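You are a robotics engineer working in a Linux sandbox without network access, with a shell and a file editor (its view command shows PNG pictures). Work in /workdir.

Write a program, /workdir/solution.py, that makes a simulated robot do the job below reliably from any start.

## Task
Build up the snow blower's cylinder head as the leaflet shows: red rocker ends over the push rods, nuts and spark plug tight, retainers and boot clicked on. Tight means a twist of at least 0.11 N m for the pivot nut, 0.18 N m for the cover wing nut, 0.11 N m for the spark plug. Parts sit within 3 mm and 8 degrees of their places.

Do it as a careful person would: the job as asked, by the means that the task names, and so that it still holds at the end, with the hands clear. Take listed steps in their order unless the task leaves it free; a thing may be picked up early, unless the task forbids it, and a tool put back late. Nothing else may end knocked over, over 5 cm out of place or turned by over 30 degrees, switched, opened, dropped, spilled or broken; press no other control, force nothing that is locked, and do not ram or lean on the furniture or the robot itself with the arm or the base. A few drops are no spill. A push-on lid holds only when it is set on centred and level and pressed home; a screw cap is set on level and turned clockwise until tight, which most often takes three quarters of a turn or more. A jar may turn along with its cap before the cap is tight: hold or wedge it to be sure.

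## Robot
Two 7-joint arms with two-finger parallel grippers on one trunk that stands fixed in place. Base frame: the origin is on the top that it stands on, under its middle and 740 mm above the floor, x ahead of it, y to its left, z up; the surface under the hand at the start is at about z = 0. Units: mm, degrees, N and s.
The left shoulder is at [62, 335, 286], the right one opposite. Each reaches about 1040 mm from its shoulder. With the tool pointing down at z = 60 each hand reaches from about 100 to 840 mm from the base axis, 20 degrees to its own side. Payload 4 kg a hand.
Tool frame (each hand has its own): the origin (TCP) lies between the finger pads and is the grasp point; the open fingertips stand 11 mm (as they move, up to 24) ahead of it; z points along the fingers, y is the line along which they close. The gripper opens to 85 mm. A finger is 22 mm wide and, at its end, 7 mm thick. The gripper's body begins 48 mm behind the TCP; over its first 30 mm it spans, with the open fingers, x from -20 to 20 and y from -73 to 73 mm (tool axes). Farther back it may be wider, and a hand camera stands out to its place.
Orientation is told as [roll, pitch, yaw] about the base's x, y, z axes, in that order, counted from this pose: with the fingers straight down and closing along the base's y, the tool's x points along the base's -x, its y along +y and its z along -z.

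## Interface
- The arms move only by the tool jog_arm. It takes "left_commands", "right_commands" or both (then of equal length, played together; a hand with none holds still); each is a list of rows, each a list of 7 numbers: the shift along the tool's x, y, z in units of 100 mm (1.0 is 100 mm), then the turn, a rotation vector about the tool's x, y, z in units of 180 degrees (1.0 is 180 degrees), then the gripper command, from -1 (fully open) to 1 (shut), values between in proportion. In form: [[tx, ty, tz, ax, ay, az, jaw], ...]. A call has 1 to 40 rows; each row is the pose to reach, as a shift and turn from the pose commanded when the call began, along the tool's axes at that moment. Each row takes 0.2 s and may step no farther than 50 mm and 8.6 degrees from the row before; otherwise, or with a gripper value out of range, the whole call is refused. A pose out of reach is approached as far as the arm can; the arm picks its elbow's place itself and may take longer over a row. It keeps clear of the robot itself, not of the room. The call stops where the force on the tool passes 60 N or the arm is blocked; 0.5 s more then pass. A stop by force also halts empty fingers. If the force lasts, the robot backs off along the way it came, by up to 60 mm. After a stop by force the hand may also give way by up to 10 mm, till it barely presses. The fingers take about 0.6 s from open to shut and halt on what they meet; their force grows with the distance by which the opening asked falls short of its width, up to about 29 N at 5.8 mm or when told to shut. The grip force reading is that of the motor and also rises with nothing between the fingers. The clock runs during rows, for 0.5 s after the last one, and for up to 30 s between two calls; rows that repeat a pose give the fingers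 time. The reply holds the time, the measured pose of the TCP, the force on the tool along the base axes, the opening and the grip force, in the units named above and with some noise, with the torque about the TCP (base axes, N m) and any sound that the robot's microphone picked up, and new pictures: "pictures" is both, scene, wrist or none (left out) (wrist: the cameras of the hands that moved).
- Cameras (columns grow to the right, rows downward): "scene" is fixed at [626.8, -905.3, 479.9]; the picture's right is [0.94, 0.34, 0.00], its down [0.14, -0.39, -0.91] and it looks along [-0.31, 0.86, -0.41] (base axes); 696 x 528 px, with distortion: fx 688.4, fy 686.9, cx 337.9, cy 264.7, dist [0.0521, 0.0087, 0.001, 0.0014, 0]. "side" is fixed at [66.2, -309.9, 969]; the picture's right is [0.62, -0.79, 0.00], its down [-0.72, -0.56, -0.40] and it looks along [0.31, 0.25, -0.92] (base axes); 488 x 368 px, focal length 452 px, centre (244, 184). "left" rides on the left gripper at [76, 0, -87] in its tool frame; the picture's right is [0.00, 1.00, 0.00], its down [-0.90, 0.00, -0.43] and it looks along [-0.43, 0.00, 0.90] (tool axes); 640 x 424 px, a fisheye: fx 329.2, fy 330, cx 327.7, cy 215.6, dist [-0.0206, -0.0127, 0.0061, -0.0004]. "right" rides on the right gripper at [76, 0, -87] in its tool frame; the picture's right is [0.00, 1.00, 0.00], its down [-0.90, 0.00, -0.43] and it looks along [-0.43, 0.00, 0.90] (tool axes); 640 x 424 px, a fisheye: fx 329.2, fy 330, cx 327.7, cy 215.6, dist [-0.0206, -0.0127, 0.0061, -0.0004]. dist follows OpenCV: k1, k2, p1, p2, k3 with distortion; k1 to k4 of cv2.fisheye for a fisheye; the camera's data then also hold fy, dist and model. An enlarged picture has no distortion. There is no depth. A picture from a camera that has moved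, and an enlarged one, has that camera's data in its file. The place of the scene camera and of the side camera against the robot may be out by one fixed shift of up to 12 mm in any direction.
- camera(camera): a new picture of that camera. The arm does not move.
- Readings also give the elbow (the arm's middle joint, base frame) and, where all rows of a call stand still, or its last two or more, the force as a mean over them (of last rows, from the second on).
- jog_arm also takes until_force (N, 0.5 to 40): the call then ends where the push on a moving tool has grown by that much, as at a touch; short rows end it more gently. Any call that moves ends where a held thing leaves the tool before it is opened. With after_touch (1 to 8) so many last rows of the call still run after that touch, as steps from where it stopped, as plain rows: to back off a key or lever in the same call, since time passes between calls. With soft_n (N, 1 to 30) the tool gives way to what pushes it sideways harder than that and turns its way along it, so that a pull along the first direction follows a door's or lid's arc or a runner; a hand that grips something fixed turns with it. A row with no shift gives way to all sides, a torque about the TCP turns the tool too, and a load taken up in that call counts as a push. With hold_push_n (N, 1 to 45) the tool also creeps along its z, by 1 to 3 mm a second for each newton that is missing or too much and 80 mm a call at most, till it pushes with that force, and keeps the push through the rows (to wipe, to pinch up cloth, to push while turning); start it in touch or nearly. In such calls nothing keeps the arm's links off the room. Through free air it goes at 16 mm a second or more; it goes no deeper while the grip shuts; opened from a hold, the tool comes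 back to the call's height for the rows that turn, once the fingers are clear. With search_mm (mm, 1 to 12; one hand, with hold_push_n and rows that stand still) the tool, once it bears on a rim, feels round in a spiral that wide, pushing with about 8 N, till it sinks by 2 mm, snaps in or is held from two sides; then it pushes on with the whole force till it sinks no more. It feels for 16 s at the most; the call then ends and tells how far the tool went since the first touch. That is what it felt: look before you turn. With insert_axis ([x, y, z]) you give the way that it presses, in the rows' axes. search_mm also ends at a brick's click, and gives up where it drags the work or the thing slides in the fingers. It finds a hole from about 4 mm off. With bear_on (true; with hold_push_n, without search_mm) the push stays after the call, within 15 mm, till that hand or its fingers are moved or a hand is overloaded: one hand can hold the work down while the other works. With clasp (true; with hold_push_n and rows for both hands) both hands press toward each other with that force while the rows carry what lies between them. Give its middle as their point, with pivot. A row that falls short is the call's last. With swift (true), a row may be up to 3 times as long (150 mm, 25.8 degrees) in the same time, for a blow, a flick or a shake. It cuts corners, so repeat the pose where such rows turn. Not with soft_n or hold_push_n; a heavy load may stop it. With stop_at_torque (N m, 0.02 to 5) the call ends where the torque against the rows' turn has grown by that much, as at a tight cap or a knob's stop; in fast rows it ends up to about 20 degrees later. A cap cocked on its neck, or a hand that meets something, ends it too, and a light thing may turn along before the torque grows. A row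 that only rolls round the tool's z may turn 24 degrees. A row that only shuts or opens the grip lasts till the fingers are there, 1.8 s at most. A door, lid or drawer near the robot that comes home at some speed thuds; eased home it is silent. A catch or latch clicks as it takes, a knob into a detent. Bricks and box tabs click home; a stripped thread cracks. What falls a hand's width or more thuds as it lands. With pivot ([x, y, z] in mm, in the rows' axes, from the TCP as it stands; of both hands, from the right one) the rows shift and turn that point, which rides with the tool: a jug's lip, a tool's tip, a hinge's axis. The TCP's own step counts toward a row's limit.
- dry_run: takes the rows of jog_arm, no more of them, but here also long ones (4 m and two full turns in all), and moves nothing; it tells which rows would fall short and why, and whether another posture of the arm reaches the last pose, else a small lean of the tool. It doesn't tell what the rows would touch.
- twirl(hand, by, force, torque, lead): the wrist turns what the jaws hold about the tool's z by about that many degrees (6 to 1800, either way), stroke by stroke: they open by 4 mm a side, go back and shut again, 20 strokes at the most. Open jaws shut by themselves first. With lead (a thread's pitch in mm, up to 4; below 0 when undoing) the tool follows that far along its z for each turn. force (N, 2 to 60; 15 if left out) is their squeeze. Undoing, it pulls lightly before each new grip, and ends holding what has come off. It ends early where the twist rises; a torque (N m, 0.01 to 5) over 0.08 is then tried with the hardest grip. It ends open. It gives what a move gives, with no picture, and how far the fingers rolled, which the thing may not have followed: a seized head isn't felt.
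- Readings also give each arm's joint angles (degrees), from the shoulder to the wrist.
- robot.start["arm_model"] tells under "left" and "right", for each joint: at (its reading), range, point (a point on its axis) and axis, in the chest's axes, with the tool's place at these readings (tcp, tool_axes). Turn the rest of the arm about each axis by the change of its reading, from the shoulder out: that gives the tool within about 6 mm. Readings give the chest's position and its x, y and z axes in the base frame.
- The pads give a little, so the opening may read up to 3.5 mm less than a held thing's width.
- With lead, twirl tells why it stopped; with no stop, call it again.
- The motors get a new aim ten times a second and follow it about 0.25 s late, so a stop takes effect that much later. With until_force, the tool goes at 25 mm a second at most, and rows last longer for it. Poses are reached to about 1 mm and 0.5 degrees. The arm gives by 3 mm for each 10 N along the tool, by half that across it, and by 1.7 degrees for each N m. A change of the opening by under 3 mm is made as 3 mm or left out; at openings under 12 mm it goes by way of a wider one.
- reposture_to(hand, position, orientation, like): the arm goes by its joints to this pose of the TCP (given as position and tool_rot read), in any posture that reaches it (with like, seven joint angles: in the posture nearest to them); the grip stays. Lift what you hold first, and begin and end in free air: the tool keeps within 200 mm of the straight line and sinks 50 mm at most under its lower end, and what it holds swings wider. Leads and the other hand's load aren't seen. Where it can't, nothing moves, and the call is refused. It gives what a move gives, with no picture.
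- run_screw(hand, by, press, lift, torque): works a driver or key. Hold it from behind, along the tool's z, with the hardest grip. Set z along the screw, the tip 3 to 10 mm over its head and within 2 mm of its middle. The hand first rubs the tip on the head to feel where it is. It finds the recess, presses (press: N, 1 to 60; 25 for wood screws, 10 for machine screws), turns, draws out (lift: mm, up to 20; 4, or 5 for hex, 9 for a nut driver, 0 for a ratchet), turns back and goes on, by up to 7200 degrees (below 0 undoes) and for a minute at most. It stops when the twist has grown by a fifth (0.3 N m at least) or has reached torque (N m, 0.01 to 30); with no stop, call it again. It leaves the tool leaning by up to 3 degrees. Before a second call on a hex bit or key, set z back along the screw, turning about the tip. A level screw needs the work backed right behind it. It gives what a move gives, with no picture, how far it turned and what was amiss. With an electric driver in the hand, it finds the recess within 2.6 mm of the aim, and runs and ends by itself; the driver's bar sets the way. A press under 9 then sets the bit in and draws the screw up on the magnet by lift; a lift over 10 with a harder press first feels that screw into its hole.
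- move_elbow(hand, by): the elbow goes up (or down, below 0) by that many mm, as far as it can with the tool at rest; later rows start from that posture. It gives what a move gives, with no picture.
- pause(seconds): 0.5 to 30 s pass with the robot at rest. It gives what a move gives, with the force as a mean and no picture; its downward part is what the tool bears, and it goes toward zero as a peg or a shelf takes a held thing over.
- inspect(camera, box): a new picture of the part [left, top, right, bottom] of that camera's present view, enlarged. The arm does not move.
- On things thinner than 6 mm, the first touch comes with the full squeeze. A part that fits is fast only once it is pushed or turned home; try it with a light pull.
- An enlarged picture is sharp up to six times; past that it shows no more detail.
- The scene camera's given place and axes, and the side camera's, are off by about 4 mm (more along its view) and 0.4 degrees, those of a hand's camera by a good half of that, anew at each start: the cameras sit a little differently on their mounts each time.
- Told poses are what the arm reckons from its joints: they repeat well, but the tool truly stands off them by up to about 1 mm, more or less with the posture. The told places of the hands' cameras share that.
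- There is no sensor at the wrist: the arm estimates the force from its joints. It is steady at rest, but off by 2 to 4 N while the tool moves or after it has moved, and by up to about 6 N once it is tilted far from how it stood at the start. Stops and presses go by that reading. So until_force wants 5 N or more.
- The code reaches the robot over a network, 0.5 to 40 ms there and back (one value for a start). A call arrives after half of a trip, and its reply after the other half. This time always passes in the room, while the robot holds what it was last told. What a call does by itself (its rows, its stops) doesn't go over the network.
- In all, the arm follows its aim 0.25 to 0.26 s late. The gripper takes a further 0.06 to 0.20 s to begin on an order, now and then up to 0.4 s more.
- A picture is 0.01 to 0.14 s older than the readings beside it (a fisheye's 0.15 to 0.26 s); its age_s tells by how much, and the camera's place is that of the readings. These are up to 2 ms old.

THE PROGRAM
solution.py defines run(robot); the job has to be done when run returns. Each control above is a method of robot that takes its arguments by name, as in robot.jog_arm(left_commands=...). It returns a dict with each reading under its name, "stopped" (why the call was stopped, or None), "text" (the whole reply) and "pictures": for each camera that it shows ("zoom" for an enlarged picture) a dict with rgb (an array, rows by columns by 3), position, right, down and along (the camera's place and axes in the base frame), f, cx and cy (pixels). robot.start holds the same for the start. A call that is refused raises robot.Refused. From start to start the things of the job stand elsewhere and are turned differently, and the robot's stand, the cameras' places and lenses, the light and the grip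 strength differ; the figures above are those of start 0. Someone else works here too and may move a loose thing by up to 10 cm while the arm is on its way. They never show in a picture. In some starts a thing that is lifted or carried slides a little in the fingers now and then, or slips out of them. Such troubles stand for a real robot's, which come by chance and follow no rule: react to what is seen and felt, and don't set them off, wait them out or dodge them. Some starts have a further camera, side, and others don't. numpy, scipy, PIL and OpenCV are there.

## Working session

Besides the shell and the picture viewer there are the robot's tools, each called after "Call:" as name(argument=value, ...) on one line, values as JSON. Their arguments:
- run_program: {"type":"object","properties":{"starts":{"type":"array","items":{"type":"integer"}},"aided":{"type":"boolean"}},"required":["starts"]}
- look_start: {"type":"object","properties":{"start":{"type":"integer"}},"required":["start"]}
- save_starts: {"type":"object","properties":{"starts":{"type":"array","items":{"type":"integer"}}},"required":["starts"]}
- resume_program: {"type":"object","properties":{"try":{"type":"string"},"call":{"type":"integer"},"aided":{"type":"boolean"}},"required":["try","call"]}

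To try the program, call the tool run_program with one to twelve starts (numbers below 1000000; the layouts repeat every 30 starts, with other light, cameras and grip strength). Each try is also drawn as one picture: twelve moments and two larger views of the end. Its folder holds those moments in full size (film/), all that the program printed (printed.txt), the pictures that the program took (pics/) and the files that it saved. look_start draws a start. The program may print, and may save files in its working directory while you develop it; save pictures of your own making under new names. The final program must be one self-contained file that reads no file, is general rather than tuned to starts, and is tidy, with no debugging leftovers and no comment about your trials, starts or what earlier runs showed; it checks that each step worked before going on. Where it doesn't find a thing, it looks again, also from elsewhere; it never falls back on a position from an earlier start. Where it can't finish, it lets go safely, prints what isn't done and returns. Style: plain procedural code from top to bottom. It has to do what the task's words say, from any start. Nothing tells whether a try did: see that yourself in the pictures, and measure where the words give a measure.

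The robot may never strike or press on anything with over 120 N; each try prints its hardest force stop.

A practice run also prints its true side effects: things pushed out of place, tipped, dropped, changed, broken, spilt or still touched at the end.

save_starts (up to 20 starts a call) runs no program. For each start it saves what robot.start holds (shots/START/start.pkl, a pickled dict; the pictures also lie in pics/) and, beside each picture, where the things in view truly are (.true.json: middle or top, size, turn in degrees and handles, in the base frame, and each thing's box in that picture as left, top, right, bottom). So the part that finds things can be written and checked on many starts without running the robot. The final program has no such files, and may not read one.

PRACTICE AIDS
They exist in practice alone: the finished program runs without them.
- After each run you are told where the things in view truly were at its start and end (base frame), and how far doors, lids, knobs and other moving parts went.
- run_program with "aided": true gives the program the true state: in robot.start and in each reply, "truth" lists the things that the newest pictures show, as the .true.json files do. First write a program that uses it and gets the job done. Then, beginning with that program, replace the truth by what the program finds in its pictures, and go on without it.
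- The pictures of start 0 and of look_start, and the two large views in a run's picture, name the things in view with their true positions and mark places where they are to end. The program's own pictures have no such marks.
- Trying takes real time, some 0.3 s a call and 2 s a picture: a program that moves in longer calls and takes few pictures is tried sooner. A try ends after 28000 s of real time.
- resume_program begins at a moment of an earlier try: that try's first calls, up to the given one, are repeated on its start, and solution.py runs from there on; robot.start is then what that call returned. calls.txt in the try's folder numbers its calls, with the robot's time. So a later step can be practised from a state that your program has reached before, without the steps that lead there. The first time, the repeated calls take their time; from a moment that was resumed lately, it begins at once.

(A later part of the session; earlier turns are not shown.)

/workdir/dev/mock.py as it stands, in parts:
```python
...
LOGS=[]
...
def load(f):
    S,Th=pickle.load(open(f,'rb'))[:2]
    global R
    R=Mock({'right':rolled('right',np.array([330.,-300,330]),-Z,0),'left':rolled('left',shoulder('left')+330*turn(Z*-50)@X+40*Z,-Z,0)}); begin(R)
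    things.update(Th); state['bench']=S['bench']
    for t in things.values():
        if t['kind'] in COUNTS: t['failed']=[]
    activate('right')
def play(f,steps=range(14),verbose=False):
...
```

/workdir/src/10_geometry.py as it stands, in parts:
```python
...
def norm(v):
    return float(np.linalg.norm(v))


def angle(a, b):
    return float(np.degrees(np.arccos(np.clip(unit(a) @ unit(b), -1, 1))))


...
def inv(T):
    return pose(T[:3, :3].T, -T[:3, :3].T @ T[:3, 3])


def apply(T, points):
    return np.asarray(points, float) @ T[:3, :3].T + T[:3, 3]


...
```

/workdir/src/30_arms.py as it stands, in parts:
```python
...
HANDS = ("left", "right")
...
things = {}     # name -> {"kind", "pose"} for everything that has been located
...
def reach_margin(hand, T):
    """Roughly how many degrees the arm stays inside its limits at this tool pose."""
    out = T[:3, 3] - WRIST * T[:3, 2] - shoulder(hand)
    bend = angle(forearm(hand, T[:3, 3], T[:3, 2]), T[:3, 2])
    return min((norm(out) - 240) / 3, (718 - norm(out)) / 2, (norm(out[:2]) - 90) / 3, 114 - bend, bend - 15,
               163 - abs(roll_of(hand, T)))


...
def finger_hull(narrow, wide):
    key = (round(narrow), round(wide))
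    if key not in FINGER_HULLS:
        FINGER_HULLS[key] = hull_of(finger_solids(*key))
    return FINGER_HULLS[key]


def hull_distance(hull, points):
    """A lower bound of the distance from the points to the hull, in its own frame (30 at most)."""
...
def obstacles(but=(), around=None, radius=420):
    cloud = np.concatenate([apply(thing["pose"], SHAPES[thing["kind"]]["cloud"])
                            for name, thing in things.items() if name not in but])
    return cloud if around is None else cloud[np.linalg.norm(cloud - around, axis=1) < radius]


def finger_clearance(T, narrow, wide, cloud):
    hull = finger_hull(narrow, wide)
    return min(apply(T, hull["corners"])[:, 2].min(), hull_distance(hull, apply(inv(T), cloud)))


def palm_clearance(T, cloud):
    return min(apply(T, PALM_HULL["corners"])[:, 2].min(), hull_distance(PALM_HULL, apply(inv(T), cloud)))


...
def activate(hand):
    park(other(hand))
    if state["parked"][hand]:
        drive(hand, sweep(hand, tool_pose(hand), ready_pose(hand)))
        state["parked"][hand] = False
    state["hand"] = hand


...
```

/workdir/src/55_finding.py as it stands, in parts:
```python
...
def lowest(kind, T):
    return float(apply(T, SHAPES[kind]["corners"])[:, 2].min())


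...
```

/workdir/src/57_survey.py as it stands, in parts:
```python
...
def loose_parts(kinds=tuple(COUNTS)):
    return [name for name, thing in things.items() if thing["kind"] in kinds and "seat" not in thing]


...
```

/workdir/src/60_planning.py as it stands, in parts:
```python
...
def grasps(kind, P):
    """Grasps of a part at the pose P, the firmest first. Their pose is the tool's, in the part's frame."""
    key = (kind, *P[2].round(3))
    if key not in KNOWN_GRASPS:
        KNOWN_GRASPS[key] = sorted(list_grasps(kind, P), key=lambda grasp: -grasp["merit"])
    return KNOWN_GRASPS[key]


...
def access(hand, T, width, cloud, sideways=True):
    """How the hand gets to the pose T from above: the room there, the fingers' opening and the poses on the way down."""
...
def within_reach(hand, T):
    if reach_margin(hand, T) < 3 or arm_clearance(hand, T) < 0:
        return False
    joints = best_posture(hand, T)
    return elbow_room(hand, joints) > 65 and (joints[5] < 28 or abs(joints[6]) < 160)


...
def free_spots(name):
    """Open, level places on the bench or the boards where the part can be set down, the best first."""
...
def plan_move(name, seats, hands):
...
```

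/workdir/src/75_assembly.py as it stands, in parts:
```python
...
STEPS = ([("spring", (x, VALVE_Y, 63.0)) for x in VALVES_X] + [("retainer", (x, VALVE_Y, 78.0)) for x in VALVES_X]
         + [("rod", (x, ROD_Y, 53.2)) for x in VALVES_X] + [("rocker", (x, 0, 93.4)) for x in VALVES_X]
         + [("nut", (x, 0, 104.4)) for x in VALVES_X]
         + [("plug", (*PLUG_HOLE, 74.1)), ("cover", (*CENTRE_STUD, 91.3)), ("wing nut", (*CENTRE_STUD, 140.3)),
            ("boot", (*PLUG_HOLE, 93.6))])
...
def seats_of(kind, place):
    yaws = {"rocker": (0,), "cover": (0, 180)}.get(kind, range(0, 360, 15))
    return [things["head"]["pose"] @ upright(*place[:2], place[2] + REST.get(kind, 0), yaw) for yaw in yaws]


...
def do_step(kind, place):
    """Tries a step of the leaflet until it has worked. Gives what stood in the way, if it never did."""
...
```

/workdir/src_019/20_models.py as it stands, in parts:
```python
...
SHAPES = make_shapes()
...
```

```bash
cd /workdir/dev; export OMP_NUM_THREADS=1; cat > t_why.py <<'EOF'
from mock import *
import mock, collections
def why(w,kind):
    load('worlds/%d'%w)
    for name in loose_parts([kind]):
        P=things[name]['pose']; cloud=obstacles([name],P[:3,3]); own=SHAPES[kind]['cloud']
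        near=sorted((round(cKDTree(apply(t['pose'],SHAPES[t['kind']]['cloud'])).query(apply(P,own))[0].min()),n) for n,t in things.items() if n!=name)[:4]
        out=''
        for hand in HANDS:
            activate(hand); c=collections.Counter(); fam={}; ok=[]
            for g in grasps(kind,P):
                T=P@g['pose']; f=g['family']
                if f not in fam: fam[f]='reach' if reach_margin(hand,T)<3 else 'arm' if not within_reach(hand,T) else 'palm' if palm_clearance(T,cloud)<0 else 0
                if fam[f]: c[fam[f]]+=1; continue
                if sum(1 for x in ok if x['family']==f)>0: continue
                if finger_clearance(T,g['width'],g['width']+7,cloud)<.8: c['finger']+=1; continue
                a=access(hand,T,g['width'],cloud)
                if not a: c['way']+=1; continue
                if hull_distance(finger_hull(a['opening'],a['opening']),apply(inv(g['pose']),own))<1.5: c['own']+=1; continue
                ok.append(g)
            out+=' | %s %s ok %d %s'%(hand,dict(c),len(ok),sorted({(g['width'],round(angle((P@g['pose'])[:3,2],-Z)/15)*15) for g in ok}))
        if P[2,2]<.99 or ' ok 0' in out.split('|')[2]: print(w,name,P[:3,3].round(),'up',P[2,:3],'low',round(lowest(kind,P),1),near,out,flush=True)
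for a in sys.argv[1:]: w,k=a.split(':'); why(int(w),k)
EOF
python3 t_why.py 4:spring 10:rocker 11:rocker 12:retainer 12:plug > ../tmp/a0.txt & python3 t_why.py 13:retainer 21:rocker "23:wing nut" 26:plug > ../tmp/a1.txt; wait; cat ../tmp/a0.txt ../tmp/a1.txt | sed "s/'//g"
```

```text
4 spring 2 [ 67. -13.  10.] up [ 1.  0. -0.] low -0.0 [(4, trunk), (17, small board), (46, spring 1), (52, retainer 2)]  | left {palm: 665, arm: 568, reach: 359, finger: 74} ok 0 [] | right {palm: 531, arm: 451, reach: 655, finger: 29} ok 0 []
10 rocker 1 [ 91. 209.   7.] up [ 1. -0. -0.] low -0.2 [(5, small board), (29, rod 1), (43, nut 1), (57, left base)]  | left {reach: 418, finger: 20, palm: 12, arm: 6} ok 0 [] | right {finger: 174, palm: 68, way: 16, arm: 164, reach: 24} ok 1 [(72, 0)]
11 rocker 2 [290.  78.   7.] up [ 1. -0. -0.] low 0.3 [(15, small board), (46, rocker 1), (48, rod 2), (73, rod 1)]  | left {reach: 216, finger: 64, arm: 71, palm: 25} ok 14 [(11, 0), (11, 15), (11, 30), (72, 0), (72, 15)] | right {finger: 85, reach: 83, arm: 64, palm: 25} ok 26 [(11, 0), (11, 15), (11, 30), (11, 45), (72, 0), (72, 15)]
12 retainer 2 [89. -5. 11.] up [0.8  0.12 0.59] low 0.1 [(1, small board), (27, trunk), (77, nut 1), (81, spring 2)]  | left {palm: 330, finger: 142, arm: 126, reach: 162, way: 4} ok 0 [] | right {palm: 301, finger: 155, reach: 260, arm: 42, way: 6} ok 0 []
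12 plug 1 [ 542. -193.    9.] up [ 0.99  0.01 -0.15] low -0.3 [(0, large board), (63, leaflet), (69, wing nut 1), (70, head)]  | left {reach: 317, finger: 57, arm: 6, palm: 14} ok 0 [] | right {finger: 323, palm: 48, reach: 13, arm: 10} ok 0 []
13 retainer 1 [178. -21.  12.] up [ 0.78 -0.05  0.63] low 1.5 [(2, small board), (20, head), (51, spring 1), (70, rocker 2)]  | left {finger: 198, reach: 459, palm: 173, way: 33, arm: 70} ok 10 [(22, 0), (22, 15)] | right {finger: 298, palm: 308, reach: 131, arm: 110, way: 40} ok 22 [(22, 0), (22, 15), (22, 30), (22, 45)]
13 retainer 2 [-7. 68.  4.] up [ 0. -0.  1.] low 0.6 [(6, trunk), (12, small board), (53, spring 2), (86, nut 1)]  | left {arm: 400, reach: 289, palm: 87, finger: 40} ok 0 [] | right {arm: 502, reach: 141, palm: 105, finger: 68} ok 0 []
21 rocker 2 [212. 159.   6.] up [-0.03  0.04 -1.  ] low 1.1 [(20, small board), (46, rod 1), (82, retainer 2), (84, rocker 1)]  | left {reach: 950, finger: 64, arm: 123, way: 2, palm: 22} ok 7 [(10, 15), (12, 0), (12, 15), (13.7, 15), (72, 15)] | right {finger: 288, arm: 295, palm: 42, reach: 111, way: 4} ok 47 [(10, 0), (10, 15), (10, 45), (12, 0), (12, 15), (12, 30), (12, 45), (13.7, 15), (13.7, 30), (13.7, 45), (72, 0), (72, 15)]
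23 wing nut 1 [ 434. -358.   12.] up [0.49 0.15 0.86] low -0.1 [(1, large board), (43, boot 1), (55, cover 1), (61, plug 1)]  | left {reach: 110} ok 0 [] | right {finger: 74, reach: 23, palm: 11, arm: 2} ok 0 []
26 plug 1 [ 468. -227.   12.] up [ 0.99 -0.16 -0.01] low 0.8 [(2, large board), (21, head), (97, cover 1), (112, leaflet)]  | left {finger: 422, reach: 536, arm: 204} ok 0 [] | right {finger: 715, reach: 277, arm: 170} ok 0 []
```

```bash
cd /workdir/dev; cat > ../tmp/t.py <<'EOF'
import sys,glob,pickle,cv2,numpy as np
def pick(run,tag,n=2):
    fs=[f for f in sorted(glob.glob('/workdir/runs/%s/v*.pkl'%run)) if pickle.load(open(f,'rb'))['tag']==tag]
    return [cv2.resize(cv2.imread(f[:-4]+'.png'),(300,300)) for f in (fs*2)[:n]]
ims=pick('021_start12','plug 1')+pick('021_start12','retainer 2')+pick('021_start26','plug 1')+pick('021_start13','retainer 2')
for r,p in(('008_start23',(434,-358)),('008_start4',(67,-13))):
    c=[]
    for f in sorted(glob.glob('/workdir/runs/%s/v*.pkl'%r)):
        d=pickle.load(open(f,'rb')); P=d['pic']; v=np.array([*p,10])-np.array(P['position']); u=v/np.linalg.norm(v)
        c.append((np.linalg.norm(v)*(1-u@np.array(P['along']))*50+np.linalg.norm(v),f))
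    ims+=[cv2.resize(cv2.imread(f[:-4]+'.png'),(300,300)) for _,f in sorted(c)[:2]]
cv2.imwrite('/workdir/tmp/m.png',np.vstack([np.hstack(ims[i:i+4]) for i in(0,4,8)]))
EOF
python3 ../tmp/t.py
```

```text
(no output)
```

View /workdir/tmp/m.png

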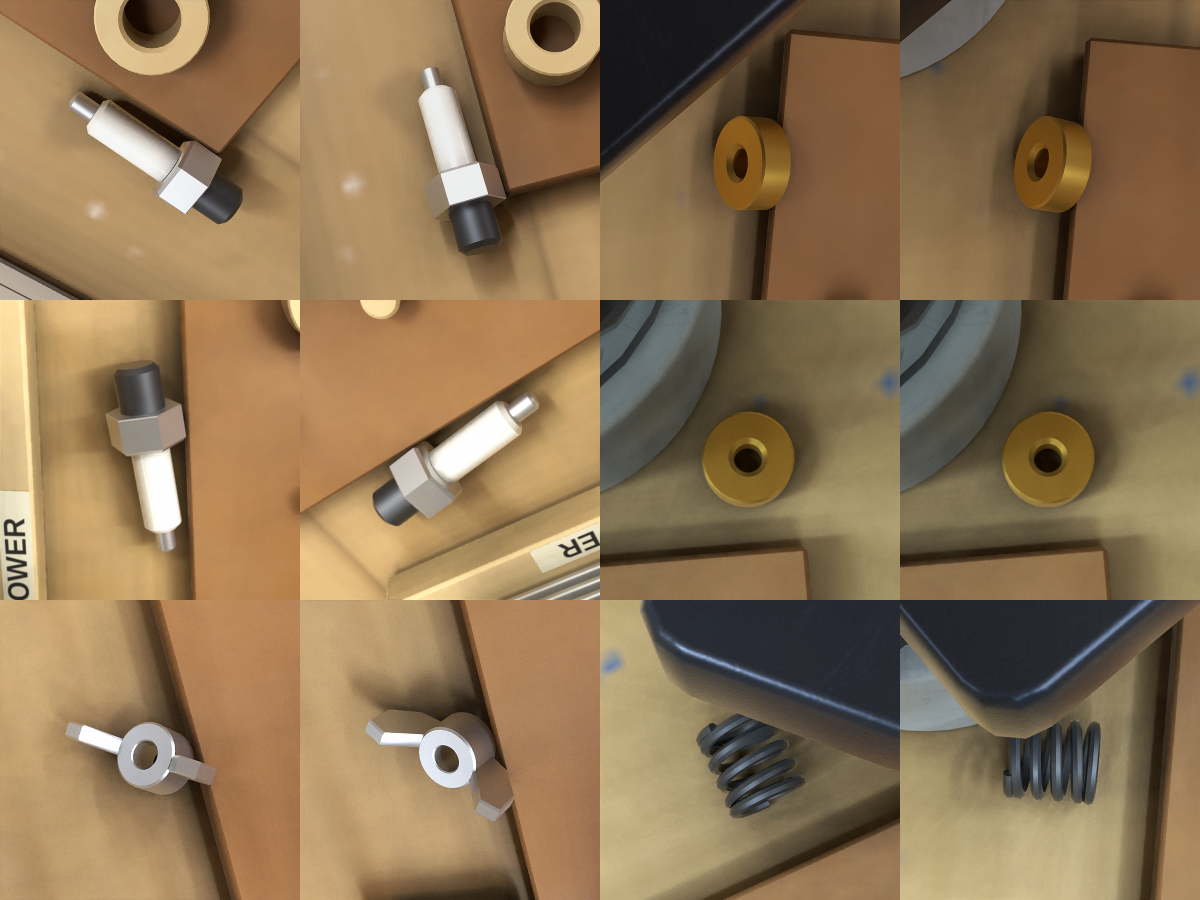

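```bash
cd /workdir/dev; export OMP_NUM_THREADS=1; cat > ../tmp/t.py <<'EOF'
import sys,signal; sys.path.insert(0,'/workdir/dev')
from mock import *
import mock,collections
w,i=int(sys.argv[1]),int(sys.argv[2])
if w==16:
    def h(*a): print('\n'.join('%s:%d'%(f.name,f.lineno) for f in traceback.extract_stack()[-12:])); print([l for l in LOGS if l[0]!='straighten'][-6:]); os._exit(0)
    signal.signal(signal.SIGALRM,h); signal.alarm(150); play('worlds/16')
load('worlds/%d'%w)
for k,p in STEPS[:i]: do_step(k,p)
kind,place=STEPS[i]; name=loose_parts([kind])[0]; seats=seats_of(kind,place); print(things[name]['pose'][:3,3],[s.round() for s in free_spots(name)])
C=collections.Counter(); _m=mock.move_by
def move_by(hand,name,P,seats,moves,memo,choices=6):
    r=_m(hand,name,P,seats,moves,memo,choices); C[hand,moves,tuple(P[2,:3].round().astype(int).tolist()),bool(r)]+=1; return r
mock.move_by=move_by
_s=mock.seat_for
def seat_for(*a): r=_s(*a); C['seat',a[0],bool(r)]+=1; return r
mock.seat_for=seat_for
t=time.time(); print(bool(plan_move(name,seats,['right','left'])),time.time()-t); print(dict(C))
EOF
python3 ../tmp/t.py 16 0 > ../tmp/a0.txt & (python3 ../tmp/t.py 11 7;python3 ../tmp/t.py 21 7) > ../tmp/a1.txt; wait; cat ../tmp/a0.txt ../tmp/a1.txt | sed 's/array//g' | cut -c1-900 | tr '\n' ' '
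```

```text
[289.86  78.06   7.19] [([ 230., -199.,    0.]), ([ 159., -157.,    0.]), ([ 286., -312.,    0.]), ([ 343., -369.,    0.]), ([ 357., -298.,    0.]), ([  88., -142.,    0.]), ([ 399., -425.,    0.])] False 19.76873230934143 {('right', 1, (1, 0, 0), False): 1, ('left', 1, (1, 0, 0), False): 1, ('right', 2, (1, 0, 0), False): 85, ('left', 2, (1, 0, 0), False): 85, ('right', 3, (1, 0, 0), False): 1, ('left', 3, (1, 0, 0), False): 1} [212.27 159.02   6.22] [([ 142., -146.,    0.]), ([ 284., -287.,    0.]), ([241., -46.,  12.]), ([ 199., -202.,    0.]), ([ 341., -343.,    0.]), ([  72., -132.,    0.]), ([ 355., -414.,    0.])] False 8.077485084533691 {('right', 1, (0, 0, -1), False): 1, ('left', 1, (0, 0, -1), False): 1, ('right', 2, (0, 0, -1), False): 1, ('left', 2, (0, 0, -1), False): 1, ('right', 2, (-1, 0, 0), False): 32, ('left', 2, (-1, 0, 0), False): 32, ('right', 3, (0, 0, -1), False): 1, ('left', 3, (0, 0, -1), False): 1} 
```

```bash
cd /workdir; ls; wc -l src/*.py; ls dev tmp runs | head -150
```

```text
__pycache__
dev
pics
runs
shots
solution.py
src
src_019
start0
tmp
   182 src/10_geometry.py
   112 src/20_models.py
   407 src/30_arms.py
   119 src/40_cameras.py
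   114 src/50_fitting.py
   232 src/55_finding.py
   245 src/57_survey.py
   228 src/60_planning.py
   169 src/70_handling.py
   390 src/75_assembly.py
    21 src/79_run.py
  2219 total
dev:
allmock.sh
cal.pkl
close0.pkl
close1.pkl
collect.py
data.py
dims.py
e1.py
e2.py
e3.py
fit0.py
full.py
lib0.py
m_head.py
m_head2.py
mk.sh
mock.py
off.py
rec.py
survey.py
t.py
t_cal.py
t_cal2.py
t_close.py
t_col.py
t_look.py
t_nut.py
t_plan.py
t_ret.py
t_route.py
t_why.py
t_zone.py
truth.pkl
truthdata.py
util.py
worlds
x1.py
x2.py
x3.py
x4.py
x5.py
x6.py
x7.py
x8.py

runs:
003_start0
004_start0
005_start21
005_start26
005_start5
005_start6
006_start0
007_start17
007_start21
008_start0
008_start1
008_start10
008_start14
008_start17
008_start20
008_start22
008_start23
008_start4
008_start5
008_start6
008_start8
009_start16
009_start18
009_start9
010_start16
010_start9
011_start16
012_start16
012_start18
013_start16
014_start16
015_start16
016_start16
016_start25
016_start7
017_start7
018_start7
019_start0
019_start1
019_start13
019_start16
019_start17
019_start18
019_start21
019_start25
019_start28
019_start5
019_start8
019_start9
020_start0
021_start11
021_start12
021_start13
021_start15
021_start19
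021_start2
021_start24
021_start26
021_start27
021_start29
021_start3
021_start7

tmp:
a0.txt
a1.txt
all.txt
e21.py
e22.py
ed.py
kin.py
kin2.py
kin3.py
lg.sh
log.txt
m.png
m0.png
m1.png
m2.png
mont.py
sc0.png
sc10.png
sc20.png
sub.py
t.py
truth.py
```

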